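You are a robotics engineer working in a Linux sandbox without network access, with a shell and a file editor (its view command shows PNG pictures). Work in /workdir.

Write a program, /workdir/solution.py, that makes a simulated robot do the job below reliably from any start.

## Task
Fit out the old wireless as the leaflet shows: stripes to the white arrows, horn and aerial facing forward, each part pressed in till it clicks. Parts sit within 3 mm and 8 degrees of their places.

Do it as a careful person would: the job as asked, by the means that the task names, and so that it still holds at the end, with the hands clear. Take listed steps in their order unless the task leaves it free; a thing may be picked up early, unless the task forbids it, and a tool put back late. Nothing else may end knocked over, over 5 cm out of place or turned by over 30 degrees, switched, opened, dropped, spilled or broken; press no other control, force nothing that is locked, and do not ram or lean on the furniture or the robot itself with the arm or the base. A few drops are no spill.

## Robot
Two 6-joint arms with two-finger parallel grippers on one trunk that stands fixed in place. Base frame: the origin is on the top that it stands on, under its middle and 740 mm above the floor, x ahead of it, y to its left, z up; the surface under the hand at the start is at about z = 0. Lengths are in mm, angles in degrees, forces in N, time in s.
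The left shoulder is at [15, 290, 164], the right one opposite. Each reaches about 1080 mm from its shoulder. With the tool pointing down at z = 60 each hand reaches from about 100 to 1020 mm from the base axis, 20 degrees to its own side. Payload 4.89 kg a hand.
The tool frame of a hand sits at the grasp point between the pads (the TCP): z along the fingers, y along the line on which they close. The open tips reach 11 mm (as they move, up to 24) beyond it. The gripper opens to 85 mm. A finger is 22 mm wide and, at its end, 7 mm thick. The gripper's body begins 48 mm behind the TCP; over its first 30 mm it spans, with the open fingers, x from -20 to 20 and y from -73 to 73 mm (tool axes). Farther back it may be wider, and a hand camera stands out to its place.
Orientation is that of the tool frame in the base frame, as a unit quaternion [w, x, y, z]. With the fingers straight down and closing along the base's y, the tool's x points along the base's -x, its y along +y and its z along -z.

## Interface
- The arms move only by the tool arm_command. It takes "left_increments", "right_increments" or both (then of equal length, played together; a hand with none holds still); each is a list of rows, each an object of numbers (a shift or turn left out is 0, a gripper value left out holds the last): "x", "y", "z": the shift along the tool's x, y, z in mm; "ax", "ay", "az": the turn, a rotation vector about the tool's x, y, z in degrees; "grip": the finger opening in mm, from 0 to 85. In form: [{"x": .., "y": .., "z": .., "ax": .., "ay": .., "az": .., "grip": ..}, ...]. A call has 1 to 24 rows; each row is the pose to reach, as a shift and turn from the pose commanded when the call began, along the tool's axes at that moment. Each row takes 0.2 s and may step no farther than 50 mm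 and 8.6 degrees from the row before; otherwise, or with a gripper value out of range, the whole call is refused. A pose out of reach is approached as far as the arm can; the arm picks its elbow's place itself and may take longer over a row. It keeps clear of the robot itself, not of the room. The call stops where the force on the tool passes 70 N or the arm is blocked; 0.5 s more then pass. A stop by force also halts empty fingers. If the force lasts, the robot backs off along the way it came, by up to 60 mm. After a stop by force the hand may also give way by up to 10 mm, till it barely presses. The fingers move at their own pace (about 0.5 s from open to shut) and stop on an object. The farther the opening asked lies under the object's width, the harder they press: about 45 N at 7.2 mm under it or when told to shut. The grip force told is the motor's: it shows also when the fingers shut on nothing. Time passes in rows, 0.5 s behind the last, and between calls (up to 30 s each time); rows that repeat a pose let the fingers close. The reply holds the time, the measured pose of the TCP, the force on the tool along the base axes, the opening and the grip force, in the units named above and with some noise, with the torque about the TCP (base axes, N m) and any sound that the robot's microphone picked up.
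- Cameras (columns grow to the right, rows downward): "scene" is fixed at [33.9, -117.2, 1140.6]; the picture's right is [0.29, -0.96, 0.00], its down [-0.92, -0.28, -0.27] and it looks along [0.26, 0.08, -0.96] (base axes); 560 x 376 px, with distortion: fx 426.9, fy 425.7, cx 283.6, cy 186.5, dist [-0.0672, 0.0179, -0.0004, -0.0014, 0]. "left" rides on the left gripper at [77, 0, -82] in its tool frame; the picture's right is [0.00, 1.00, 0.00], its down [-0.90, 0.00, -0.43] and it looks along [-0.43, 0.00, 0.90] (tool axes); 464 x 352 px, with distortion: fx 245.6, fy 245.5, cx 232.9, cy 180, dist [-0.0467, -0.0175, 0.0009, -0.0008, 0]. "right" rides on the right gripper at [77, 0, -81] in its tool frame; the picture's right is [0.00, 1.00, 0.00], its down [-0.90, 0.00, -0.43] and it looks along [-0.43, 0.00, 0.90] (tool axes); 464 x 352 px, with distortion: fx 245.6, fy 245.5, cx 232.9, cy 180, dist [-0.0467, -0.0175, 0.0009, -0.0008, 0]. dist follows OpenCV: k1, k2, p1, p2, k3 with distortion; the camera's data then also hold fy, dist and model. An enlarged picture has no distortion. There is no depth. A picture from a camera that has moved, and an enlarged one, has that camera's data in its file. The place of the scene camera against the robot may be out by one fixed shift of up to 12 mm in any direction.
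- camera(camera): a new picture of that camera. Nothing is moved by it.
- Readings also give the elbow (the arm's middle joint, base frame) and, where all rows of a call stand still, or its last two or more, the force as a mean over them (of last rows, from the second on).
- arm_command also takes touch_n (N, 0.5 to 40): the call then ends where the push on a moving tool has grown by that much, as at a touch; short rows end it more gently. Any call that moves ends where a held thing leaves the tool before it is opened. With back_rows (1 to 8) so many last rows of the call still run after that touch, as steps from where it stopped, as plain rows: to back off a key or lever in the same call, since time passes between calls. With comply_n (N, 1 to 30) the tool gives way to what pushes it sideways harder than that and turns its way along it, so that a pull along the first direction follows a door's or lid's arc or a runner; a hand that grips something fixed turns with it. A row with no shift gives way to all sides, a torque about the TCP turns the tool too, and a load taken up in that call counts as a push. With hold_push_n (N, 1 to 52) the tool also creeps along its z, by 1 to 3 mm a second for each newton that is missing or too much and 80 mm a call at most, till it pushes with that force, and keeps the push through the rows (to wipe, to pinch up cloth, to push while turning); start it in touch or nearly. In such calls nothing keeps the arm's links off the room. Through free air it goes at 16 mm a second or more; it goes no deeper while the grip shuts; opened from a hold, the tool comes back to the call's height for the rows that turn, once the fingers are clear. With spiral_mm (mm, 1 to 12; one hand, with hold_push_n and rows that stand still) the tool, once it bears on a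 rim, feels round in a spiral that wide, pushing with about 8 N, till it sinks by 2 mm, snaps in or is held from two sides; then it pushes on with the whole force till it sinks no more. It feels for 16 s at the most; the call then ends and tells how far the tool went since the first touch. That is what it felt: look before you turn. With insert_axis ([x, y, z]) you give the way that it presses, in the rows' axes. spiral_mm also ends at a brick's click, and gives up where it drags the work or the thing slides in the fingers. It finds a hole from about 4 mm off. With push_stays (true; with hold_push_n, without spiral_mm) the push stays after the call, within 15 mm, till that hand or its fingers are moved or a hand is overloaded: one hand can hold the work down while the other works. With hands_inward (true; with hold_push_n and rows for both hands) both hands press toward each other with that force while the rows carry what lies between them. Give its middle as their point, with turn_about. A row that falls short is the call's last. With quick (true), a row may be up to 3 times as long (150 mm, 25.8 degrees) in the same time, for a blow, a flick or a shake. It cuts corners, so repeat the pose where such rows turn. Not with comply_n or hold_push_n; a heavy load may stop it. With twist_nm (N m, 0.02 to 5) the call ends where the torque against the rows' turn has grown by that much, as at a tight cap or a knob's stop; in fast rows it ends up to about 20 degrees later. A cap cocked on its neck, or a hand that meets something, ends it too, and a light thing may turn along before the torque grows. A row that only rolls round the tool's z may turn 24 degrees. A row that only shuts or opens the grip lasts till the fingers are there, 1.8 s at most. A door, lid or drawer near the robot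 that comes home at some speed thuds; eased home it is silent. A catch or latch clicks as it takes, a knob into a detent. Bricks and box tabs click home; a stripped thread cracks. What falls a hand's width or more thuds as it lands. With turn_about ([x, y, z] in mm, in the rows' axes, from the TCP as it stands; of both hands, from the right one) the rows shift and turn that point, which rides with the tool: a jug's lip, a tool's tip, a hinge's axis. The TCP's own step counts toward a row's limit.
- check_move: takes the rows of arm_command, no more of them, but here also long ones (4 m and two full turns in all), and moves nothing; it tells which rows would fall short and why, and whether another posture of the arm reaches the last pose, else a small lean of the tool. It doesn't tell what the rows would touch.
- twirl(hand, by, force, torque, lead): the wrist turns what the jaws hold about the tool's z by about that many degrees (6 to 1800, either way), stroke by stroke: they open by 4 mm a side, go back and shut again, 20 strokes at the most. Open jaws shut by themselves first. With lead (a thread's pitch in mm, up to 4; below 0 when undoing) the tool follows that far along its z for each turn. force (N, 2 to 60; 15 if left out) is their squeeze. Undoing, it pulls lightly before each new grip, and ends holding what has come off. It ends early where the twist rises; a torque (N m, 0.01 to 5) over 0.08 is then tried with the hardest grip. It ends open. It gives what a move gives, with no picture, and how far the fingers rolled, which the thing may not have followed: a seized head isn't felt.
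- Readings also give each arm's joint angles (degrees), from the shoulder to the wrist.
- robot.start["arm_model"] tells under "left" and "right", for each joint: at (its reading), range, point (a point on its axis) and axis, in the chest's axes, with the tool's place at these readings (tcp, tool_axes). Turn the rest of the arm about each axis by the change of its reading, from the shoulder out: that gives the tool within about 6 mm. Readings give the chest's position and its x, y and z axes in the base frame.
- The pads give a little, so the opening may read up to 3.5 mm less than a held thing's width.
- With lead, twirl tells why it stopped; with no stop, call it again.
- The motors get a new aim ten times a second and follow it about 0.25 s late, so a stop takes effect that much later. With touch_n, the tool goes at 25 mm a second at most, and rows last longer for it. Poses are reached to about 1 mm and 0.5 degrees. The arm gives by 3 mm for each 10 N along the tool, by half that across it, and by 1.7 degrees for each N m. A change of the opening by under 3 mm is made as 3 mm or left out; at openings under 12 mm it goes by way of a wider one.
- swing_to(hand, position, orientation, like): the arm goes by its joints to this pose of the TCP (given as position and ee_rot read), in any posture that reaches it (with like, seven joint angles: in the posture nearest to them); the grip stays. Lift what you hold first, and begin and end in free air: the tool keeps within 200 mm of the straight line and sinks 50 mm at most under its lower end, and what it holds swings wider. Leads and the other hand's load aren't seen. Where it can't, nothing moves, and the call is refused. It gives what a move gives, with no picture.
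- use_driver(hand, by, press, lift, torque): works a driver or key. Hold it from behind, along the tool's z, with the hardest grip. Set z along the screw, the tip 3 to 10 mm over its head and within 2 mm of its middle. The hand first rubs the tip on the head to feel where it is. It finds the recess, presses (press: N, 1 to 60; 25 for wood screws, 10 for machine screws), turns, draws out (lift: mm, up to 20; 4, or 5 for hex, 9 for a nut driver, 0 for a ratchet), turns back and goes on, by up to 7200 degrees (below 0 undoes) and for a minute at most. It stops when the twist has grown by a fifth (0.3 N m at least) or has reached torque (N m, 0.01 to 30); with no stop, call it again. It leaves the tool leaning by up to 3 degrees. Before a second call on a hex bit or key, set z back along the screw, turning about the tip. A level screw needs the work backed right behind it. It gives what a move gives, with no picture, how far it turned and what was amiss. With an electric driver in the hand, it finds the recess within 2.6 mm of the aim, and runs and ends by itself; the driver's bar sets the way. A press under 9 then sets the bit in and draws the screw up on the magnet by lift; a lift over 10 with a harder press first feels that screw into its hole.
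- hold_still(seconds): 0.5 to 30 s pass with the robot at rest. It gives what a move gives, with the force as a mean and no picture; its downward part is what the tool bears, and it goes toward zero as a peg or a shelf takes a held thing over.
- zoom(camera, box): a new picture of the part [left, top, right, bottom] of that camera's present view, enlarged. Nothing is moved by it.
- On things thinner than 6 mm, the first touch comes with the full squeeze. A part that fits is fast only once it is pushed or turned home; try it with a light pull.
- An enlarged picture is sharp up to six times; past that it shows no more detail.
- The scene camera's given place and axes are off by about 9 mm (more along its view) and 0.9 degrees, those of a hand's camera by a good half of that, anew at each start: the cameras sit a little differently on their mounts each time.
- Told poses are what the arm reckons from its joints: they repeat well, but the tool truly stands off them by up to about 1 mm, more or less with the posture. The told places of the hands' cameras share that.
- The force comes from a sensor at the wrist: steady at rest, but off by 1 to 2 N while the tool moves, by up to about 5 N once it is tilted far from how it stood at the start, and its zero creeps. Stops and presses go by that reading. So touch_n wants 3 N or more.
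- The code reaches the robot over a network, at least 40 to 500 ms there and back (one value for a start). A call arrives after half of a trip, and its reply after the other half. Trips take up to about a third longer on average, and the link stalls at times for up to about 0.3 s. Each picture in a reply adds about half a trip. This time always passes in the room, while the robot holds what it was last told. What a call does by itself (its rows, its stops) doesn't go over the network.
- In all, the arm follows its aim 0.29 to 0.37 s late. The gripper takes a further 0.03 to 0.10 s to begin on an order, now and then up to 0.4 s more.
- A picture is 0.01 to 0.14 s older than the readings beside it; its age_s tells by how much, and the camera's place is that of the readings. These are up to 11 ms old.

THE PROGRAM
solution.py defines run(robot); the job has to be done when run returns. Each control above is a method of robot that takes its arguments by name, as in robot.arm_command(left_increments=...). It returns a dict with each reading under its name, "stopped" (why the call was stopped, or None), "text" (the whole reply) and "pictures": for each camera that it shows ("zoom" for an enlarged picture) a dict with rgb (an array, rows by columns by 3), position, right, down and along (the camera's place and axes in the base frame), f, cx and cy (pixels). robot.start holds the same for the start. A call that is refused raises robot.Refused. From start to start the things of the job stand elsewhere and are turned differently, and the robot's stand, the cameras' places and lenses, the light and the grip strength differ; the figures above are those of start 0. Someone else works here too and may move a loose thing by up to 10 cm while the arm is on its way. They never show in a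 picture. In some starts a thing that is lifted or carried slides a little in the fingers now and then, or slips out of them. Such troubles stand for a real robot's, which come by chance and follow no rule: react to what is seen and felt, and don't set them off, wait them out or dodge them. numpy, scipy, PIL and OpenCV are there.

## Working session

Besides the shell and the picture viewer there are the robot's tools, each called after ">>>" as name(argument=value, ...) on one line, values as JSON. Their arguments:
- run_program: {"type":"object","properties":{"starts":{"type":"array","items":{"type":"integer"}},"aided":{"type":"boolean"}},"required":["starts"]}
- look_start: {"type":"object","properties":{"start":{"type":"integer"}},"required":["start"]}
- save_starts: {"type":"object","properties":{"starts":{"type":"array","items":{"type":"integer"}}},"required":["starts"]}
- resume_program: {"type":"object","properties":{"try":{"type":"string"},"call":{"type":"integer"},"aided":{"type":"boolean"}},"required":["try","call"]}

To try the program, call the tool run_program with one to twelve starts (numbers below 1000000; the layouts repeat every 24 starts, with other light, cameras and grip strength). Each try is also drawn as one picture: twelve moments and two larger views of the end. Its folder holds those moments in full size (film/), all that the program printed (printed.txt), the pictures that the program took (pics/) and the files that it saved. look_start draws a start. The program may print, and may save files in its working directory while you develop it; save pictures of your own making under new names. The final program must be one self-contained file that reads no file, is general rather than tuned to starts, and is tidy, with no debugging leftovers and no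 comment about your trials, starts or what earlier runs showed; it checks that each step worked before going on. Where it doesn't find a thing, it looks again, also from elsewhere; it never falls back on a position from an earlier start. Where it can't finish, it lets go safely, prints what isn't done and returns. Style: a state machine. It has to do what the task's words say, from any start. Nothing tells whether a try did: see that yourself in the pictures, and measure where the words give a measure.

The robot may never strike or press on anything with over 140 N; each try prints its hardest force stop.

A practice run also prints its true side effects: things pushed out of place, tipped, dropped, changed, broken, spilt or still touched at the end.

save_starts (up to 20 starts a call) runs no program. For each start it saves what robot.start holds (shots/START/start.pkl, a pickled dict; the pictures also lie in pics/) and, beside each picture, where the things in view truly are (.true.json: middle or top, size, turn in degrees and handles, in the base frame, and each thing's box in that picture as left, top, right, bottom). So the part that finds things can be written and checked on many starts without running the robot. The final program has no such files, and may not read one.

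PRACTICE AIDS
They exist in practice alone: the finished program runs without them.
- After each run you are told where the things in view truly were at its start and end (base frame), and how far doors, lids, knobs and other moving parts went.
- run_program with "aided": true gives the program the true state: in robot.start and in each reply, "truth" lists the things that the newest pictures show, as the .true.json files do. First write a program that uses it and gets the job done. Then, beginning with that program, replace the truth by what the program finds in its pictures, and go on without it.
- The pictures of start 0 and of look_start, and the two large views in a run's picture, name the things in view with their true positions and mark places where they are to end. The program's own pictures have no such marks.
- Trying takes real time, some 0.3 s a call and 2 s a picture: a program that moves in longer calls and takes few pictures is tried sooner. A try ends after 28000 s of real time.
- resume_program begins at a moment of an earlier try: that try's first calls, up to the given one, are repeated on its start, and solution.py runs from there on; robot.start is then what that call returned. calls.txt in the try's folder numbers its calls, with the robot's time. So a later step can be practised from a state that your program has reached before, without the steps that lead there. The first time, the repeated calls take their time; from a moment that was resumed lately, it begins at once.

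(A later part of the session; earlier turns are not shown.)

```bash
cd /workdir; cat src/m_job.py
```

```text
# ---------------------------------------------------------------- the job

SETBACKS = 9
STEPS_A_PART = 160
AWKWARD = 7.5
ENTERED = 9.3
PRESSES = (30.0, 52.0)


class Fitter:
    """The state machine: each state is a method that does one step, checks it and gives the next state."""

    def __init__(self, robot):
        self.parts, self.boards, self.cloths = list_parts(), list_boards(), Cloths()
        self.set = Thing("set", set_shape())
        self.leaflet = Thing("leaflet", leaflet_shape(620), np.eye(4))
        self.unseen = Thing("unseen", unseen_shape(212), np.eye(4), opaque=False)
        self.world = World([self.set, self.leaflet, self.unseen, *self.boards, *self.parts, self.cloths])
        self.rig = Rig(robot, self.world)
        self.sight = Sight(self.rig, self.set, self.cloths)
        self.part = self.grasp = self.meeting = self.stirred = None
        self.setbacks, self.steps, self.handovers, self.shunned = 0, 0, 0, []

    def run(self):
        state = self.find_set
        while state:
            state = self.step(state)

    def step(self, state):
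        """Runs one state; after a setback, gives the state that deals with it."""
        self.steps += 1
        try:
            following = state()
        except (Setback, self.rig.robot.Refused) as trouble:
            print(f"{self.part.name if self.part else 'The wireless'}: {trouble}")
            (self.part or self).setbacks += 1
            following = {self.give_up: self.finish, self.finish: self.report}.get(state, self.recover if self.part else state)
        worn_out = (self.part or self).setbacks > SETBACKS or self.steps > STEPS_A_PART
        return self.give_up if worn_out and following not in (self.release, self.finish, self.report, None) else following

    @property
    def carrier(self):
        return next((hand for hand in self.rig.hands if hand.load), None)

    @property
    def due(self):
        """The parts of the leaflet's first open step."""
        open_parts = [part for part in self.parts if part.seat is None]
        return [part for part in open_parts if part.step == open_parts[0].step]

    def seats(self):
        """The poses in which the part may sit in the first of its sockets that is free; none before its turn."""
        taken = [part.seat for part in self.parts if part.seat is not None]
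        free = [seat for seat in self.part.seats if all(gap(seat, other)[0] > 5 for other in taken)]
        return [self.set.place @ seat for seat in free if gap(seat, free[0])[0] < 5 and self.part in self.due]

    def seat(self):
        return min(self.seats(), key=lambda seat: gap(seat, self.grasp.seat)[1])

    def map_cloths(self, views):
        self.cloths.update(views, self.parts, [self.set, self.leaflet, *self.boards])

    # -- finding

    def find_set(self):
        self.set.place = calibrate(self.rig, locate_set(self.rig))
        return self.survey

    def survey(self):
        """Finds the boards, then the tall parts, and then the others."""
        views = self.sight.sweep(CELLS)
        search_boards(views, self.boards, self.world)
        if any(board.place is None for board in self.boards):
            raise Setback("a board is not to be seen")
        self.leaflet.shape, self.leaflet.place = leaflet_shape(245), shift(y=self.boards[1].place[1, 3])
        self.map_cloths(views)
        for kinds, top in ((("horn", "aerial"), 212), (("coil", "valve", "knob"), 112)):
            self.unseen.shape = unseen_shape(top)
            for count in (6, 16):
                missing = [part for kind in kinds for part in self.parts if part.kind == kind and part.place is None]
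                if missing and count > 6:
                    views += self.sight.sweep(CELLS, 1, 320)
                for part in sorted(missing, key=lambda part: part.name == "radio valve"):
                    self.sight.find(part, views, count=count)
        self.map_cloths(views)
        self.unseen.place = None
        return self.choose

    def choose(self):
        """Takes up a part of the leaflet's first open step."""
        self.part = min(self.due, key=lambda part: part.setbacks + (part.place is None), default=None)
        if not self.part:
            return self.finish
        if self.stirred is not None:
            return self.review
        return self.seek if self.part.place is None else self.examine

    def review(self):
        """Looks again at what lies round a spot where things may have been stirred."""
        point, self.stirred = self.stirred, None
        views = self.sight.sweep_round(point)
        for part in self.parts:
            if part.seat is None and part.place is not None and np.linalg.norm((part.middle - point)[:2]) < 130:
                place, quality = rematch(part, part.place, views, self.world.standing([part]), (6, 3.5, 2.5))
                if quality > SURE:
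                    part.place = place
                else:
                    self.sight.find(part, views, part.middle[:2] - 120, part.middle[:2] + 120)
        self.map_cloths(views)
        return self.choose

    def seek(self):
        """Looks for the part where it was last, and then all over the table."""
        part, sight = self.part, self.sight
        if not any(sight.find_near(part, point) for point in part.traces[::-1][:2]):
            views = sight.sweep(CELLS + FAR_CELLS)
            search_boards(views, self.boards, self.world)
            if not sight.find(part, views, top=130.0, count=16):
                part.setbacks += 2
                raise Setback("it is not to be seen")
        return self.examine

    def examine(self):
        """Measures the part from close by and plans how to take it."""
        part = self.part
        place, quality = self.sight.study(part, part.place)
        if quality < PROBABLE:
            part.lose()
            return self.seek
        if part.kind == "valve":
            place = self.sight.seek_stripe(part, place, self.sight.close_views, self.rig.hands)
        part.place = place
        self.grasp = plan_pick(self.world, self.rig.hands, part, place, self.seats(), self.shunned)
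        return self.pick if self.grasp and (self.grasp.cost < AWKWARD or part.setbacks > 1) else self.push

    # -- taking

    def push(self):
        """Pushes a part that is hemmed in out into the open."""
        plan = plan_push(self.world, self.rig.hands, self.part, self.cloths)
        if not plan or self.part.setbacks % 4 == 3:
            return self.pick if self.grasp else self.make_room
        hand, begin, end = plan
        self.rig.grip(hand, 0)
        self.rig.travel(hand, shift(z=STANDOFF) @ begin, [begin, end])
        self.last_look(hand)
        self.stirred = self.part.middle
        stop = self.rig.glide(hand, begin, 5, touch_n=6) or self.rig.glide(hand, end, 4, touch_n=8)
        if not stop or gap(hand.tool, begin)[0] > 10:
            self.part.place = shift(*(hand.tool[:3, 3] - begin[:3, 3]) * (0.8, 0.8, 0)) @ self.part.place
        self.rig.glide(hand, blend(hand.tool, begin, 0.1), 4, touch_n=10)
        self.rig.glide(hand, shift(z=STANDOFF) @ hand.tool, 8, touch_n=15)
        raise Setback("it had to be pushed clear first")

    def make_room(self):
        """Takes away a part that hems this one in; failing that, lets the fingers shove in beside it."""
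        part, hands = self.part, self.rig.hands
        loose = [other for other in self.parts if other is not part and other.seat is None and other.place is not None]
        hindrance = find_hindrance(self.world, hands, part, loose) if part in self.due and part.setbacks < 6 else None
        if hindrance:
            part.setbacks += 1
            self.part = hindrance
            return self.examine
        for depth in (3, 7, 15):
            with self.world.giving_way([*loose, self.cloths], depth):
                self.grasp = plan_pick(self.world, hands, part, part.place, self.seats(), self.shunned)
            if self.grasp:
                return self.pick
        raise Setback("the fingers have no room round it")

    def last_look(self, hand):
        """Makes sure, with the camera of the hand that is about to touch it, that the part still lies there."""
        part, others = self.part, self.world.standing([self.part])
        views = [self.sight.own_view(hand, part, part.place), *self.sight.close_views]
        place, _ = match(part, part.place, views, others, (4, 2.5, 1.5), wobbles=[0.1] + [0.9 if v.hand is hand else 1.6 for v in views[1:]])
        if match(part, place, views[:1], others, (2,))[1] < LIKELY or np.linalg.norm(apply(place, part.shape.middle) - part.middle) > 5:
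            raise Setback("it is no longer where it was")
        part.place = place

    def close_on(self, grasp, place):
        """Brings the open hand round the part at this place and shuts it; gives how the part then sits in it."""
        hand, site = grasp.hand, grasp.site
        goal = grasp.tool(place)
        self.part.unsettle()
        self.rig.glide(hand, grasp.tool(place, 42), 6, touch_n=8)
        self.rig.glide(hand, goal, 5, touch_n=7)
        if gap(hand.tool, goal)[0] < 2.8:
            self.rig.grip(hand, site.width - 14)
            if self.rig.holds(hand, site):
                hold = inv(hand.tool) @ place
                return shift(y=-apply(hold, site.at)[1]) @ hold
            self.rig.grip(hand, grasp.opening)
        self.shunned.append(goal)
        self.rig.glide(hand, hand.tool @ shift(*grasp.way * STANDOFF), 6, touch_n=20)
        raise Setback("the fingers did not get hold of it")

    def pick(self):
        part, grasp, hand = self.part, self.grasp, self.grasp.hand
        goal = grasp.tool(part.place)
        self.rig.grip(hand, grasp.opening)
        self.rig.travel(hand, grasp.tool(part.place, STANDOFF), [goal, shift(z=STANDOFF) @ goal])
        self.last_look(hand)
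        self.stirred, place = part.middle, part.place
        hand.hold = self.close_on(grasp, place)
        if self.rig.glide(hand, shift(z=STANDOFF) @ hand.tool, 6, touch_n=40):
            self.let_go(hand, grasp.way)
            raise Setback("it did not come up with the hand")
        hand.load, hand.site, self.handovers = part, grasp.site, 0
        part.lose()
        self.rig.check_load(hand)
        if grasp.cost < AWKWARD and part in self.due:
            self.stirred = None
        return self.inspect if part in self.due else self.set_aside

    def let_go(self, hand, way, spare=RELEASE):
        """Opens the fingers a little and draws them back along a way in the tool's frame."""
        self.rig.grip(hand, hand.width + 1 + spare)
        self.rig.glide(hand, hand.tool @ shift(*way * STANDOFF), 6, touch_n=20)

    def set_aside(self):
        self.put_down(self.carrier)
        return self.choose

    def inspect(self):
        """Sees whether the part sits in the hand as it should."""
        hand, part = self.carrier, self.part
        quality = self.sight.track(hand, [self.sight.own_view(hand, part, hand.tool @ hand.hold)])
        return self.decide if quality > PROBABLE and part.doubt < UNKNOWN else self.scrutinise

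    def scrutinise(self):
        """Holds the part out, and measures it with both cameras."""
        hand, part, sight = self.carrier, self.part, self.sight
        self.hold_out(hand)
        views = [sight.own_view(hand, part, hand.tool @ hand.hold)]
        views.append(sight.side_view(hand, views))
        if sight.track(hand, views) < PROBABLE:
            views.append(sight.side_view(hand, views))
            if sight.track(hand, views) < LIKELY:
                return self.lay_down
        if part.doubt:
            hand.hold = inv(hand.tool) @ sight.seek_stripe(part, hand.tool @ hand.hold, views, [hand.other])
        return self.decide

    def hold_out(self, hand):
        """Holds the load over the middle of the table, with its front where the other camera can see it."""
        tools = MEETINGS[(MEETINGS[:, 2, 3] < 310) & (MEETINGS[:, 2, 2] < -0.3)]
        q, ok = hand.arm.joints(tools)
        costs = np.abs(q - hand.q) @ JOINT_MM / 600 + (tools @ hand.hold)[:, :3, 1] @ unit(Z - hand.other.arm.side * Y) + 9 * ~ok
        best = np.argsort(costs)[:60]
        for k in best[self.world.clearance(hand, q[best], hand.other.arm.tucked) > TRAVEL_GAP][:1]:
            self.rig.travel(hand, tools[k])

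    def decide(self):
        """Settles which hand sets the part in."""
        hand = self.carrier
        self.grasp, self.meeting = plan_carry(self.world, self.part, Grasp(hand, hand.site, hand.hold), self.seats(), HANDOVER_COST * (1 + 2 * self.handovers))
        if not self.grasp:
            return self.lay_down
        return self.carry if self.grasp.hand is hand else self.hand_over

    def hand_over(self):
        part, giver, grasp, taker = self.part, self.carrier, self.grasp, self.grasp.hand
        planned = giver.hold
        self.rig.grip(taker, grasp.opening)
        self.rig.travel(giver, self.meeting @ inv(planned), [self.meeting @ inv(planned) @ shift(z=-STANDOFF)])
        self.rig.travel(taker, grasp.tool(giver.tool @ planned, STANDOFF + 15))
        views = [self.sight.own_view(hand, part, giver.tool @ planned) for hand in (giver, taker)]
        if self.sight.track(giver, views) < LIKELY:
            raise Setback("it cannot be made out in the hand")
        place = match(part, giver.tool @ giver.hold, views, (), (4, 2.5, 1.5), sway=(3, 3, 3, 0.3, 0.3, 0.01), wobbles=(2.0, 0.15))[0]
        far, wide = gap(giver.hold @ inv(grasp.hold), planned @ inv(grasp.hold))
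        if far > 12 or wide > 12 or (far > 1.5 and not crossings(part, Grasp(giver, giver.site, giver.hold), [grasp])):
            return self.decide
        hold = self.close_on(grasp, place)
        taker.load, taker.site, taker.hold, giver.load = part, grasp.site, hold, None
        self.handovers += 1
        self.rig.grip(giver, giver.site.width + 9)
        self.rig.glide(giver, giver.tool @ shift(z=-STANDOFF - 15), 7, touch_n=15)
        self.rig.check_load(taker)
        return self.inspect

    # -- setting in

    def hover(self, hand, height=HOVER):
        return shift(z=self.part.plunge + height) @ self.seat() @ inv(hand.hold)

    def carry(self):
        """Brings the part over its socket, by way of a look at the set from higher up."""
        hand = self.carrier
        q, ok = hand.arm.joints(self.hover(hand, 100))
        if gap(hand.tool, self.hover(hand))[0] > 60:
            if ok[0] and self.world.clearance(hand, q, hand.other.arm.tucked)[0] > 5:
                self.rig.travel(hand, self.hover(hand, 100), [self.hover(hand)])
            if not self.sight.follow_set(hand):
                self.sight.relocate_set()
            if not np.less(gap(self.seat(), self.grasp.seat), (8, 5)).all():
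                return self.decide
        self.rig.travel(hand, self.hover(hand), [self.seat() @ inv(hand.hold)])
        return self.align

    def align(self):
        """Measures the part against the set's marks as it hangs over its socket."""
        hand, part, sight = self.carrier, self.part, self.sight
        own_marks = sight.follow_set(hand)
        views = [sight.own_view(hand, part, hand.tool @ hand.hold)]
        for front in (0.7, 4.0):
            views.append(sight.side_view(hand, views, front))
            quality = sight.track(hand, views)
            if quality > PROBABLE and not part.doubt:
                break
        self.rig.check_load(hand)
        if quality < LIKELY or part.doubt:
            raise Setback("it cannot be made out in the hand")
        if not own_marks and not any(view.corrected for view in views):
            sight.relocate_set()
        return self.press if np.less(gap(hand.tool, self.hover(hand)), (6, 6)).all() else self.decide

    def height(self, hand):
        """How far the load is above its seat."""
        return (hand.tool @ hand.hold)[2, 3] - self.seat()[2, 3]

    def bear_down(self, hand, newtons, rows, **options):
        """Presses the load down along its socket."""
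        self.rig.command(hand, rows, hold_push_n=newtons, insert_axis=(-hand.tool[2, :3]).tolist(), **options)

    def press_hard(self, hand):
        """Presses ever harder till there is a click, and eases off again."""
        for newtons in PRESSES:
            self.bear_down(hand, newtons, [{}] * 6)
            if self.rig.clicks:
                break
        self.bear_down(hand, 2.0, [{}] * 6)

    def press(self):
        """Lowers the part into its socket and presses till it clicks."""
        hand, part = self.carrier, self.part
        home = self.seat() @ inv(hand.hold)
        self.rig.make_way(hand, hand.arm.joints(np.array([home, home @ shift(*self.grasp.way * STANDOFF)]))[0])
        self.rig.glide(hand, shift(z=part.plunge + 5) @ home, 4, touch_n=8)
        self.rig.clicks = 0
        self.rig.glide(hand, shift(z=-1) @ home, 3, touch_n=5)
        if self.height(hand) > part.plunge + 6:
            raise Setback("something is in its way")
        if self.height(hand) > ENTERED:
            self.bear_down(hand, 25.0, [{}] * 3, spiral_mm=4.0)
        if not self.rig.clicks and self.height(hand) < ENTERED:
            self.press_hard(hand)
        if not self.rig.clicks and self.height(hand) > 4:
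            hand.site.toll += 1
            raise Setback("it did not go into its socket")
        return self.release

    def release(self):
        hand, part = self.carrier, self.part
        part.place = self.seat()
        part.seat, hand.load, self.world.reserve = inv(self.set.place) @ part.place, None, 0.0
        self.let_go(hand, self.grasp.way)
        return self.check

    def check(self):
        """Makes sure that the part has stayed in its socket."""
        part, others = self.part, self.world.standing([self.part])

        def seated(views):
            place, quality = match(part, part.place, views, others, (3, 1.5), sway=(2, 2, 2, 2, 2, 0.01 if part.kind == "valve" else 5))
            return quality * (np.linalg.norm(apply(place, part.shape.middle) - part.middle) < 4 and gap(place, part.place)[1] < 8)

        if seated([self.sight.own_view(self.grasp.hand, part, part.place)]) < PROBABLE:
            place, quality = self.sight.study(part, part.place)
            if seated(self.sight.close_views) < max(LIKELY, quality - 0.15):
                part.seat, part.place = None, place
                raise Setback("it does not sit right in its socket")
        if not self.rig.clicks:
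            return self.thumb
        self.steps = 0
        return self.choose

    def thumb(self):
        """Presses a part that stands in its socket, but has not clicked, from above with shut fingers."""
        part = self.part
        seat, part.seat = part.seat, None
        hand, touch = plan_thumb(self.world, self.rig.hands, part)
        self.rig.grip(hand, 0)
        self.rig.travel(hand, shift(z=STANDOFF) @ touch, [touch])
        self.rig.glide(hand, shift(z=-5) @ touch, 4, touch_n=5)
        if gap(hand.tool, touch)[0] < 8:
            self.press_hard(hand)
        self.rig.glide(hand, shift(z=STANDOFF) @ hand.tool, 8, touch_n=20)
        if not self.rig.clicks:
            raise Setback("it did not click home")
        part.seat, self.steps = seat, 0
        return self.choose

    # -- setbacks and the end

    def recover(self):
        """Draws the hands clear, and goes on with the part that is held or else afresh."""
        self.rig.wait()
        self.part.unsettle()
        hand = self.carrier
        if hand and not (hand.squeeze > 8 and hand.width > 3):
            self.part.traces.append(apply(hand.tool @ hand.hold, self.part.shape.middle))
            hand.load = hand = None
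        for each in self.rig.hands:
            if self.world.clearance(each, each.q, each.other.arm.tucked)[0] < 8:
                self.rig.glide(each, shift(z=35) @ each.tool, 6, touch_n=40)
        if hand:
            return self.scrutinise if self.rig.holds(hand, hand.site) else self.lay_down
        return self.choose

    def put_down(self, hand):
        """Lays the hand's load on a bare spot of the table."""
        part, goal = hand.load, plan_rest(self.world, hand, self.boards)
        if goal is None:
            raise Setback("there is no room to lay it down")
        hand.site = Site(hand.site.at, hand.site.axis, hand.width + 1)
        self.rig.travel(hand, shift(z=STANDOFF) @ goal, [goal])
        self.rig.glide(hand, goal, 4, touch_n=4)
        part.place, hand.load = hand.tool @ hand.hold, None
        self.let_go(hand, hand.tool[2, :3], 11)

    def lay_down(self):
        self.put_down(self.carrier)
        raise Setback("it had to be laid down to be taken anew")

    def give_up(self):
        """Lays down what is held, at worst straight below."""
        hand = self.carrier
        if hand:
            try:
                self.put_down(hand)
            except Setback:
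                self.rig.glide(hand, shift(z=-hand.tool[2, 3]) @ hand.tool, 4, touch_n=4)
                hand.load = None
                self.let_go(hand, -Z, 11)
        return self.finish

    def finish(self):
        for hand in self.rig.hands:
            self.rig.send_to_rest(hand, hand.other.balls()[None])
        return self.report

    def report(self):
        missing = [part.name for part in self.parts if part.seat is None]
        print("Not fitted: " + ", ".join(missing) if missing else "The wireless is fitted out.")


def run(robot):
    Fitter(robot).run()
```

```bash
cd /workdir; cat src/k_plan.py
```

```text
# ---------------------------------------------------------------- planning grasps

DEPTHS = (5.0, 10.0, 13.5, 16.5, 19.5)
HOVER = 12.0
STANDOFF = 55.0
RUNS = (8, 17, 27, 40, STANDOFF)
RELEASE = 5.0
HANDOVER_COST = 1.6
REGRASP_COST = 9.0


class Grasp:
    """A hand's grip on a site, with the part's pose in the tool frame.

    The hand comes or goes at this opening along way (tool frame); seat is where this grip can set the part in."""

    def __init__(self, hand, site, hold, cost=0.0, opening=None, way=-Z, seat=None):
        self.hand, self.site, self.hold, self.cost, self.way, self.seat = hand, site, hold, cost, way, seat
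        self.opening = site.width + 12 if opening is None else opening

    def tool(self, place, back=0.0):
        return place @ inv(self.hold) @ shift(*self.way * back)


def moved(tools, offsets):
    tools = tools.copy()
    tools[..., :3, 3] += offsets
    return tools


def swept(tools, ways, width, runs=RUNS):
    return np.concatenate([place_balls(moved(tools, ways * run), hand_balls(width)) for run in runs], 1)


def pinch(gaps, scale):
    """A cost that grows as a gap closes, and is endless where there is none."""
    return np.where(gaps > 0, 2.0 * np.exp(-np.maximum(gaps, 0) / scale), np.inf)


def site_grasps(part, site, up):
    """Tool poses in the part's frame at which the fingers close on the site alone, and their costs.

    Among them are those that close square to up."""
    base = frame(-site.axis, np.cross(site.axis, up + (1e-3, 2e-3, 0)), site.at) if site.round else frame(-Z, site.axis, site.at)
    rolls = np.array([turn(Z, roll) for roll in range(0, 360, 15 if site.round else 180)])
    pitches = np.array([turn(Y, pitch) for pitch in np.arange(-180, 180, 7.5)])
    tools = (base @ rolls[:, None, None] @ pitches[:, None] @ np.array([shift(z=-depth) for depth in DEPTHS])).reshape(-1, 4, 4)
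    balls = place_balls(tools, hand_balls(site.width))
    costs = site.cost + ((np.resize(DEPTHS, len(tools)) - 5) / 12) ** 3 + pinch(part.shape.gap(np.eye(4), balls[:, PAD_BALLS:]), 0.7)
    usable = np.isfinite(costs) & (part.shape.gap(np.eye(4), balls[:, :PAD_BALLS]) > -1.6)
    return tools[usable], costs[usable]


def free_ways(world, part, place, tools, width, opening, margin):
    """How the open hand best leaves the part at this place from each tool pose, and the cost of the tight spots on that way."""
    shut, wide = place_balls(tools, hand_balls(width)), place_balls(tools, hand_balls(opening))
    costs = pinch(np.minimum(world.room(shut, [part]) - 0.6, world.room(wide, [part]) - margin), 2.2)
    live = np.flatnonzero(np.isfinite(costs))
    costs[live] += 0.5 * pinch(world.room(wide[live, PAD_BALLS:], [part]) - 1.5, 4)
    ways, best = np.zeros((len(tools), 3)), np.full(len(tools), np.inf)
    for extra, way in ((0.0, -tools[live, :3, 2]), (0.05, np.tile(Z, (len(live), 1)))):
        balls = swept(tools[live], way, opening)
        cost = extra + 0.5 * pinch(world.room(balls, [part]) - margin, 2.2) + pinch(part.shape.gap(place, balls) - 0.3, 0.7)
        better = cost < best[live]
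        best[live[better]], ways[live[better]] = cost[better], way[better]
    return costs + best, ways


def arm_costs(world, hand, stations, width):
    """The cost of the arm's postures at stacks of tool poses that it passes one after the other."""
    solved = [hand.arm.joints(tools) for tools in stations]
    ok = np.all([ok & (np.abs(q - solved[0][0]).max(1, initial=0) < 45) for q, ok in solved], 0)
    costs = np.where(ok, 0.0, np.inf)
    if ok.any():
        gaps = np.min([world.arm_room(hand, q[ok], hand_balls(width)[PAD_BALLS:], hand.other.arm.tucked) for q, _ in solved], 0)
        slack = np.min([np.minimum(q[ok] - hand.arm.range[:, 0], hand.arm.range[:, 1] - q[ok]).min(1) for q, _ in solved], 0)
        costs[ok] = 0.5 * pinch(gaps - 2, 10) + 0.5 * pinch(slack - 3, 8)
    return costs


def by_cost(grasps):
    return sorted((grasp for grasp in grasps if np.isfinite(grasp.cost)), key=lambda grasp: grasp.cost)


def pick_grasps(world, hands, part, place):
    """The grasps that can take the part from this place, best first."""
    found = []
    for site in part.sites:
        grasps, costs = site_grasps(part, site, place[2, :3])
        tools = place @ grasps
        costs += (angle(-tools[:, :3, 2], Z) / 70) ** 2 + 1.2 * np.abs(tools[:, 2, 1])
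        tools, costs = tools[tools[:, 2, 2] < -0.25], costs[tools[:, 2, 2] < -0.25]
        wide, narrow = (free_ways(world, part, place, tools, site.width, min(site.width + spare, 85), 0.6) for spare in (13, 6))
        tight = narrow[0] + 0.8 < wide[0]
        costs += np.where(tight, narrow[0] + 0.8, wide[0])
        live = np.isfinite(costs)
        tools, costs, ways, spares = tools[live], costs[live], np.where(tight[:, None], narrow[1], wide[1])[live], np.where(tight, 6, 13)[live]
        costs += 0.5 * pinch(world.room(swept(tools, Z, site.width, RUNS[1::2]), [part]) - 0.6, 2.2)
        for hand in hands:
            totals = costs + arm_costs(world, hand, [tools, moved(tools, STANDOFF * ways), moved(tools, STANDOFF * Z)], site.width)
            found += [Grasp(hand, site, inv(tools[k]) @ place, totals[k], min(site.width + spares[k], 85), ways[k] @ tools[k, :3, :3])
                      for k in np.argsort(totals)[:400]]
    return by_cost(found)


def seat_grasps(world, part, seats, grasps):
    """Those of the grasps that can set the part into one of the seats, with that seat and their way out, best first."""
    found, rise = [], (part.plunge + HOVER) * Z
    for hand, site in dict.fromkeys((grasp.hand, grasp.site) for grasp in grasps if grasp.site.firm):
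        group = [grasp for grasp in grasps if grasp.hand is hand and grasp.site is site]
        local = inv(np.array([grasp.hold for grasp in group]))
        base = np.array([grasp.cost for grasp in group]) + (angle(-local[:, :3, 2], Z) / 45) ** 2 + np.abs(local[:, 2, 1]) + site.toll
        if part.kind == "valve":
            base += 0.5 * (angle((local @ CAMERA)[:, :3, 3] * (1, 1, 0), -Y) > 55)
        for seat in seats:
            k = np.argsort(base)[:min((local[:, 2, 2] < 0.05).sum(), 1500 // len(seats))]
            costs = base[k] + arm_costs(world, hand, [seat @ local[k], moved(seat @ local[k], rise)], site.width)
            k, costs = k[np.isfinite(costs)], costs[np.isfinite(costs)]
            tight, ways = free_ways(world, part, seat, seat @ local[k], site.width, site.width + RELEASE, -0.6)
            k, costs, ways = (v[np.isfinite(tight)] for v in (k, costs + tight, ways))
            tools = seat @ local[k]
            costs += 0.5 * pinch(world.room(swept(tools, rise, site.width, (-0.06, 0.35, 0.7, 1.0)), [part]) - 0.3, 2.2)
            costs += 0.3 * arm_costs(world, hand, [moved(tools, STANDOFF * ways)], site.width)
            found += [Grasp(hand, site, group[i].hold, cost, site.width + RELEASE, way @ tool[:3, :3], seat) for i, cost, way, tool in zip(k, costs, ways, tools)]
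    return by_cost(found)


def taker_grasps(world, hand, part, seats, up):
    """The grasps with which this hand could set the part in, were it handed over."""
    return seat_grasps(world, part, seats, [Grasp(hand, site, hold, cost) for site in part.sites if site.firm
                                            for tools, costs in [site_grasps(part, site, up)] for hold, cost in zip(inv(tools), costs)])


def crossings(part, giver, takers):
    """Those of the takers' grasps that can come and close while the giver holds the part, and let it go; best first."""
    found, tool = [], inv(giver.hold)[None]
    holding, leaving = place_balls(tool, hand_balls(giver.site.width)), swept(tool, -tool[:, :3, 2], giver.site.width + 9, (0, *RUNS))
    for site in part.sites if part.shape.gap(np.eye(4), leaving)[0] > -0.5 else ():
        group = [taker for taker in takers if taker.site is site and angle(taker.hold[2, :3], giver.hold[2, :3]) > 55][:500]
        tools = inv(np.reshape([taker.hold for taker in group], (-1, 4, 4)))
        k = np.flatnonzero(ball_gap(place_balls(tools, hand_balls(site.width)), holding) > 2.2)[:60]
        coming = swept(tools[k], -tools[k, :3, 2], site.width + 11, (0, *RUNS))
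        gaps = np.minimum(ball_gap(coming, holding), ball_gap(place_balls(tools[k], hand_balls(site.width)), leaving) + 1)
        costs = pinch(gaps - 2.2, 2.5) + pinch(part.shape.gap(np.eye(4), coming) - 0.5, 1.0)
        found += [Grasp(group[i].hand, site, group[i].hold, group[i].cost + cost, site.width + 11, seat=group[i].seat) for i, cost in zip(k, costs)]
    return by_cost(found)


MEETINGS = np.array([shift(x, y, z) @ frame(-slant(bearing, lean), X) @ turn(Z, roll)
                     for x, y, z in ((400, 0, 230), (400, 0, 300), (450, 90, 300), (450, -90, 300), (350, 0, 380), (470, 0, 400))
                     for lean in (10, 30, 50, 70, 90) for bearing in range(0, 360, 30) for roll in range(0, 360, 30)])


def meeting(world, part, giver, taker):
    """A place in free air at which the part can pass from one grasp to the other, or None."""
    places = MEETINGS @ giver.hold
    solved = [grasp.hand.arm.joints(grasp.tool(places, back)) for back in (0, STANDOFF + 15) for grasp in (giver, taker)]
    k = np.flatnonzero(np.all([ok & (np.abs(q - solved[i % 2][0]).max(1) < 35) for i, (q, ok) in enumerate(solved)], 0))
    slack = np.min([np.minimum(q[k] - g.hand.arm.range[:, 0], g.hand.arm.range[:, 1] - q[k]).min(1, initial=99) for (q, _), g in zip(solved, 2 * (giver, taker))], 0)
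    costs = pinch(slack, 10) + places[k, 2, 3] / 300 + (np.abs(solved[0][0][k] - giver.hand.q) @ JOINT_MM) / 2500
    order = np.argsort(costs)[:160]
    k, costs, bodies = k[order], costs[order], []
    for grasp, (q, _) in zip(2 * (giver, taker), solved):
        hand, ends = grasp.hand, np.concatenate([hand_balls(grasp.site.width + 11), place_balls(grasp.hold[None], part.balls[::4])[0]])
        costs += pinch(world.clearance(hand, q[k], hand.other.arm.tucked, ends) - TRAVEL_GAP + 4, 6)
        bodies.append((np.concatenate(hand.arm.link_balls(q[k]), 1), place_balls(hand.arm.tools(q[k]), hand_balls(85)[PAD_BALLS:])))
    for i, j in ((0, 1), (1, 0), (0, 3), (3, 0), (2, 1), (1, 2)):
        costs += 0.3 * pinch(ball_gap(bodies[i][0], np.concatenate(bodies[j], 1)) - 14, 15)
    return places[k[costs.argmin()]] if np.isfinite(costs).any() else None


def plan_pick(world, hands, part, place, seats, shunned=()):
    """The best grasp for taking the part, with the cost of all that it takes to bring it into one of the seats.

    It is set in by the same hand, or after a handover, or else after it has been laid down and taken anew."""
    picks = pick_grasps(world, hands, part, place)
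    for pick in picks:
        pick.cost += sum(1.5 for tool in shunned if np.less(gap(tool, pick.tool(place)), (12, 12)).all())
    picks, pairs = by_cost(picks), []
    if not picks or not seats:
        return next(iter(picks), None)
    best, cost = picks[0], picks[0].cost + REGRASP_COST
    for direct in seat_grasps(world, part, seats, picks)[:1]:
        best, cost = next(pick for pick in picks if pick.hold is direct.hold), direct.cost
    for hand in hands:
        mine = [pick for pick in picks if pick.hand is hand and pick.cost + HANDOVER_COST + 0.8 < cost]
        takers = taker_grasps(world, hand.other, part, seats, place[2, :3]) if mine else []
        for site in part.sites:
            for pick in [pick for pick in mine if pick.site is site][:10]:
                pairs += [(pick.cost + taker.cost + HANDOVER_COST, pick, taker) for taker in crossings(part, pick, takers)[:1]]
    for total, pick, taker in sorted(pairs, key=lambda pair: pair[0])[:8]:
        if total < cost and meeting(world, part, Grasp(pick.hand, pick.site, pick.hold), taker) is not None:
            best, cost = pick, total
    best.cost = cost
    return best


def find_hindrance(world, hands, part, loose):
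    """The loose part whose removal best frees this one, and that can itself be taken; or None."""
    options = []
    for other in loose:
        if other.shape.gap(other.place, place_balls(part.place[None], part.balls))[0] < 25:
            with world.giving_way([other], 99):
                freed = pick_grasps(world, hands, part, part.place)[:1]
            options += [(a.cost + b.cost, other) for a in freed for b in pick_grasps(world, hands, other, other.place)[:1]]
    return min(options, key=lambda option: option[0], default=(0, None))[1]


def plan_push(world, hands, part, cloths):
    """A push with shut fingers that brings a hemmed-in part into the open: the hand and its poses before and after, or None."""
    place, middle, options = part.place, part.middle, []
    body = place_balls(shift(z=2.5)[None] @ place, part.balls)
    halo = np.array([(*(middle + 0.6 * (apply(place, site.at) - middle) + (site.width / 2 + 13) * slant(bearing, 90) + 6 * Z), 9)
                     for site in part.sites for bearing in range(0, 360, 30)])

    def tightness(balls, skip):
        return pinch(world.room(balls, [*skip, cloths]) - 0.5, 2.2) + np.clip(-world.room(balls, skip) / 5, 0, 2)

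    for bearing in heading(place[:3, 2]) + np.arange(0, 360, 180 if part.kind == "valve" else 30):
        way, runs = slant(bearing, 90), np.arange(0, 85, 6.0)
        gaps = world.room(body + np.c_[runs[:, None] * way, 0 * runs][:, None], [part, cloths])
        free = np.cumprod(gaps > min(gaps[0], 0) - 1.2).astype(bool) & (runs > 10)
        line = middle - np.arange(0, 2 * part.shape.reach)[:, None] * way
        rear = line[np.flatnonzero(part.shape.distance(apply(inv(place), line)) < 4).max(initial=0)]
        tools = np.array([frame(-slant(toward, lean), way, rear - 13 * way - 5 * Z) @ turn(Z, roll) @ shift(z=-tip_reach(0))
                          for toward, lean in [(0, 0), *((b, a) for b in bearing + np.arange(0, 360, 45) for a in (15, 30))] for roll in range(0, 360, 90)])
        costs = tightness(swept(tools, Z, 0, (0, *RUNS)), []) + (angle(-tools[:, :3, 2], Z) / 40) ** 2
        for run in runs[free][::-2]:
            ends = moved(tools, (run + 10) * way)
            room = np.minimum(world.room(halo[:, None] + (*(run * way), 0), [part]), 6).mean()
            totals = costs + tightness(swept(tools, way, 0, np.linspace(0, run + 10, 5)), [part]) - room + run / 60
            for hand in hands if np.all(np.abs(middle + run * way - (400, 0, 0))[:2] < (240, 520)) else ():
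                total = totals + arm_costs(world, hand, [tools, ends, moved(tools, STANDOFF * Z)], 0)
                options.append((total.min(), hand, tools[total.argmin()], ends[total.argmin()]))
    best = min(options, key=lambda option: option[0], default=(np.inf,))
    return best[1:] if np.isfinite(best[0]) else None


def plan_thumb(world, hands, part):
    """The hand and the pose at which its shut fingers touch the top of an upright part, straight over its foot."""
    line = np.arange(part.shape.high[2], 0, -1)[:, None] * Z
    top = apply(part.place, line[(part.shape.distance(line) < 0.5).argmax()])
    tools = np.array([frame(-slant(bearing, lean), X, top) @ turn(Z, roll) @ shift(z=-tip_reach(0))
                      for bearing, lean in [(0, 0), *((b, 15) for b in range(0, 360, 45))] for roll in range(0, 360, 30)])
    costs = pinch(world.room(swept(tools, Z, 0, (0, *RUNS)), [part]) - 1, 3) + angle(-tools[:, :3, 2], Z) / 15
    costs = np.array([costs + arm_costs(world, hand, [tools, moved(tools, STANDOFF * Z)], 0) for hand in hands])
    if not np.isfinite(costs).any():
        raise Setback("its top is out of reach")
    return hands[costs.min(1).argmin()], tools[costs.min(0).argmin()]


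def plan_rest(world, hand, boards):
    """A tool pose at which the hand's load lies as low as it can on a bare spot of a board or of the table between them, or None."""
    part, fingers = hand.load, hand_balls(hand.site.width + 12)
    middle, corners = apply(hand.hold, part.shape.skin_at.mean(0)), apply(hand.hold, part.shape.corners)
    downs = slant(*np.mgrid[0:360:10, 0:86:5].reshape(2, -1))
    depths = np.maximum((corners @ downs.T).max(0), (fingers[:, :3] @ downs.T + fingers[:, 3:]).max(0) + 2)
    falls = depths - downs @ middle + angle(downs, Z) / 30 + 20 * (part.kind == "knob") * (downs @ hand.hold[:3, 2])
    disc = np.array([(*(r * slant(bearing, 90) + 50 * Z), 50) for r in (0, part.shape.reach - 20) for bearing in range(0, 360, 45)])
    right, left = sorted(board.place[1, 3] for board in boards)
    spots = np.concatenate([level_grid((180, right), (601, left), 0, 30.0).reshape(-1, 3)]
                           + [apply(board.place, level_grid((-60, -90), (61, 91), 12, 30.0).reshape(-1, 3)) for board in boards])
    cramped = np.minimum(*(world.room(disc * scale + np.c_[spots, np.full(len(spots), -2)][:, None]) for scale in ((1, 1, 1, 1), (1.5, 1.5, 0.3, 0.3)))) < 0
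    yaws, load = np.array([turn(Z, yaw) for yaw in range(0, 360, 30)]), place_balls(hand.hold[None], part.balls)[0]
    for k in np.argsort(falls)[:60:3]:
        level = shift(z=depths[k] - downs[k] @ middle) @ inv(frame(-downs[k], Y, middle))
        tools = moved(np.tile(yaws @ level, (len(spots), 1, 1)), np.repeat(spots, len(yaws), 0))
        costs = 3 * np.repeat(cramped, len(yaws)) + np.linalg.norm(tools[:, :3, 3] - (420, 0, 0), axis=1) / 300
        clear = world.room(place_balls(moved(tools, 12 * Z), load)) > 9
        tools, costs = tools[clear], costs[clear] + arm_costs(world, hand, [tools[clear], moved(tools[clear], STANDOFF * Z)], hand.site.width)
        tools, costs = tools[np.argsort(costs)[:300]], np.sort(costs)[:300]
        costs += pinch(world.room(swept(tools, Z, hand.site.width + 12, (0, *RUNS[1::2]))) - 1, 2.2)
        if np.isfinite(costs).any():
            return tools[costs.argmin()]
    return None


def plan_carry(world, part, held, seats, handover_cost):
    """The best grasp for setting in a part that is held: the present one, or one of the other hand with the place to meet."""
    best, place = next(iter(seat_grasps(world, part, seats, [held])), None), None
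    if not best or best.cost > handover_cost + 1.2:
        takers = crossings(part, held, taker_grasps(world, held.hand.other, part, seats, held.hold[1, :3]))
        for taker in takers[:40:4]:
            if not best or taker.cost + handover_cost < best.cost:
                place = meeting(world, part, held, taker)
                if place is not None:
                    return taker, place
    return best, None
```

```bash
cd /workdir; grep -v "^ *$" runs/017_start0/log.txt | head -120 | cut -c1-200
```

```text
[0 0s] FIND_SET 
[31 73s] SURVEY 
   [76] study horn q0.83 at [344. 307.  34.] err[-0.7  1.2  0.5] tilt 80/79 yaw -88/-89
   [76] find horn [344. 307.  34.]
   [82] study aerial q0.61 at [ 429. -251.  109.] err[-1.1 -1.2 -1.4] tilt 0/0 yaw -70/-70
   [82] find aerial [ 429. -251.  109.]
   [82] find red coil [ 394. -143.   19.]
   [82] find yellow coil [ 329. -326.   55.]
   [82] find green coil [ 329. -175.   59.]
   [82] find output valve [302. 401.  25.]
   [82] find large knob [ 180. -325.   21.]
   [82] find small knob [ 289. -237.   23.]
   [82] find small knob [ 216. -161.   23.]
   [82] find radio valve [232. 434.  26.]
   [82] find radio valve [476. 287.  20.]
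   [88] study radio valve q0.52 at [388. 435.  24.] err[ 0.4 -2.2 -3.4] tilt 95/86 yaw 13/-26
   [88] find radio valve [388. 435.  24.]
[88 249s] EXAMINE radio valve
   [94] study radio valve q0.64 at [232. 433.  26.] err[ 0.  -0.  -0.7] tilt 85/86 yaw 115/101
   [95] stripe doubt 0 views 3 elev 7
[95 265s] PICK left site 0 depth 17 cost 4.4 lean 42 open 48 w 85.0
   [98] last look d[-0.2 -0.3  0. ] r[ 0.  -0.2 -0. ] err[ 0.2 -0.3 -0.9] tilt 85/86 yaw 92/101
   [103] track 1v q0.45 doubt 15 d[ 0.1 -0.4  0.3] r[-0.7  0.6 -0. ] err[-0.4 -0.3 -1.3] tilt 85/86 yaw 88/100
[103 289s] HAND_OVER right site 0 depth 10 cost 0.9 lean 0 open 46 w 34.4
   [110] track 2v q0.45 doubt 15 d[-0.7 -0.1 -1. ] r[ 0.6  0.8 -0.1] err[-1.4 -1.  -0.7] tilt 37/38 yaw 38/41
   [116] track 1v q0.44 doubt 15 d[ 0.5 -0.3 -0.3] r[ 0.1 -1.4 -0. ] err[-0.1 -0.7  0.3] tilt 38/38 yaw 38/41
[116 320s] CARRY right site 0 depth 11 cost 0.2 lean 1 open 40 w 33.9
   [118] set True [-0.  -0.2 -0.6] 0.03
   [120] set True [ 0.3 -0.2  0.5] -0.04
   [125] track 2v q0.55 doubt 0 d[ 0.2  0.4 -0.5] r[-0.6 -0.1  2.7] err[-0.3  0.1  0.4] tilt 1/1 yaw 84/83
[125 334s] PRESS 
     [129] stop:  touch [[0.4, 0.3, -2.7]]
   [129] height 5.9 off [-0. -0.] w 33.9
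   [129] height 5.9 off [-0. -0.] w 33.9
   [129] height 5.9 off [-0. -0.] w 33.9
     [130] heard: snap
   [134] check q0.36 d[-0.3 -0.1 -0.1] r[ 0.3  0.6 -0. ] err[-0.7  0.1 -0.5] tilt 0/0 yaw 81/80
[134 353s] EXAMINE radio valve
   [140] study radio valve q0.62 at [477. 288.  20.] err[-0.6  0.3 -1.6] tilt 103/102 yaw -39/59
   [145] stripe doubt 180 views 5 elev -69
[145 373s] PICK right site 2 depth 16 cost 3.5 lean 2 open 39 w 39.7
   [149] last look d[-0.8  1.   0.7] r[-0.6  0.2  0. ] err[ 0.  -0.6 -0.6] tilt 102/102 yaw 70/59
   [154] track 1v q0.47 doubt 180 d[-0.   0.6  0.4] r[-0.3  0.3 -0. ] err[ 0.4 -0.7 -0.3] tilt 102/102 yaw 71/60
[154 401s] SCRUTINISE 
   [161] track 2v q0.65 doubt 180 d[0.2 0.1 0. ] r[-0.3  0.7 -0. ] err[-0.7 -0.4 -0.2] tilt 123/123 yaw 59/-9
   [168] stripe doubt 0 views 5 elev -38
[168 432s] HAND_OVER left site 0 depth 5 cost 0.5 lean 8 open 46 w 25.6
   [174] track 2v q0.52 doubt 0 d[-0.   0.1  0.7] r[ 0.6 -0.4  0.2] err[-1.5  1.7  1.9] tilt 46/46 yaw -95/-96
   [180] track 1v q0.44 doubt 15 d[ 0.  -0.7 -2.1] r[-0.1  0.5 -0. ] err[-1.5 -0.4  0.6] tilt 45/46 yaw -95/-96
[180 458s] CARRY left site 0 depth 8 cost 0.8 lean 7 open 40 w 34.4
   [183] set True [-0.6  0.2  0.2] 0.04
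   [185] set True [ 0.4  0.1 -0.1] -0.03
   [190] track 2v q0.51 doubt 0 d[ 0.2  0.3 -0.1] r[-0.2 -1.1  0.2] err[ 0.4 -0.4  0.4] tilt 1/1 yaw 81/81
[190 478s] PRESS 
     [192] stop:  touch [[0.7, 0.7, -0.4]]
   [192] height 9.6 off [-0.  -0.3] w 34.4
   [192] height 9.6 off [-0.  -0.3] w 34.4
     [193] the left tool went since the first touch: [0.5, -0.3, -2.9]
   [193] height 3.9 off [-0.9 -1.3] w 34.4
     [194] heard: snap
   [199] check q0.39 d[-0.9 -0.2  0. ] r[ 0.2  0.7 -0. ] err[ 0.3  0.4 -0.4] tilt 0/1 yaw 81/82
[199 511s] EXAMINE radio valve
   [204] study radio valve q0.50 at [389. 435.  24.] err[ 0.9 -2.  -3.3] tilt 95/86 yaw 12/-26
   [208] stripe doubt 0 views 4 elev 15
[208 532s] PUSH 
   [211] last look d[ 2.4 -1.4  1.2] r[ 3.8  8.8 -0. ] err[ 0.2 -0.6 -0.7] tilt 86/86 yaw -16/-26
radio valve: it had to be pushed clear first
[215 551s] RECOVER 
[216 553s] REVIEW 
[223 568s] EXAMINE radio valve
   [227] study radio valve q0.51 at [389. 416.  24.] err[ 0.  -0.5 -3.3] tilt 90/86 yaw 0/-25
   [229] stripe doubt 0 views 3 elev 11
[229 579s] PUSH 
   [232] last look d[-0.7  0.2 -0.2] r[-0.7 -0.1  0. ] err[ 0.1 -0.7 -4.1] tilt 90/86 yaw 1/-25
radio valve: it had to be pushed clear first
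[236 599s] RECOVER 
[237 601s] REVIEW 
[243 611s] EXAMINE radio valve
   [247] study radio valve q0.61 at [391. 399.  26.] err[ 0.4 -0.5 -1.9] tilt 88/86 yaw -8/-72
   [252] stripe doubt 0 views 5 elev 5
[252 632s] PUSH 
[252 632s] MAKE_ROOM 
radio valve: the fingers have no room round it
[252 632s] RECOVER 
[253 642s] EXAMINE radio valve
   [257] study radio valve q0.50 at [392. 399.  24.] err[ 0.7 -0.7 -4.4] tilt 91/86 yaw 12/-72
   [264] stripe doubt 180 views 5 elev -49
[264 670s] PUSH 
[264 670s] MAKE_ROOM 
radio valve: the fingers have no room round it
[264 670s] RECOVER 
[265 679s] EXAMINE radio valve
   [269] study radio valve q0.61 at [392. 399.  25.] err[ 0.5 -1.1 -3. ] tilt 87/86 yaw -179/-72
   [274] stripe doubt 0 views 5 elev 6
[274 696s] PUSH 
[274 696s] MAKE_ROOM 
radio valve: the fingers have no room round it
[274 696s] RECOVER 
[275 705s] EXAMINE radio valve
   [279] study radio valve q0.48 at [392. 399.  23.] err[ 1.  -1.2 -5.5] tilt 92/86 yaw 20/-72
   [286] stripe doubt 180 views 5 elev -46
[286 730s] PUSH 
   [289] last look d[-1.5  2.8  0.7] r[-2.9 -2.   0. ] err[ 0.1 -0.5 -2.5] tilt 88/86 yaw -178/-72
radio valve: it had to be pushed clear first
[293 747s] RECOVER 
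[294 748s] REVIEW 
[300 761s] EXAMINE radio valve
   [304] study radio valve q0.58 at [391. 382.  24.] err[ 0.  -0.  -4.1] tilt 89/86 yaw -176/-155
   [310] stripe doubt 0 views 5 elev -3
[310 784s] PUSH 
   [314] last look d[ 0.2 -0.4  0.1] r[0.3 2.1 0. ] err[-0.4  0.  -3.9] tilt 87/86 yaw -130/-155
     [316] stop:  touch [[0.2, -0.6, -0.2]]
radio valve: it had to be pushed clear first
[318 807s] RECOVER 
[319 808s] REVIEW 
   [330] study radio valve q0.57 at [394. 366.  24.] err[ 0.2 -1.9 -3.2] tilt 89/86 yaw -45/-151
   [330] find radio valve [394. 366.  24.]
[330 833s] EXAMINE radio valve
   [334] study radio valve q0.47 at [394. 365.  20.] err[ 0.3 -3.4 -6.9] tilt 95/86 yaw 80/-151
   [341] stripe doubt 180 views 5 elev -36
```

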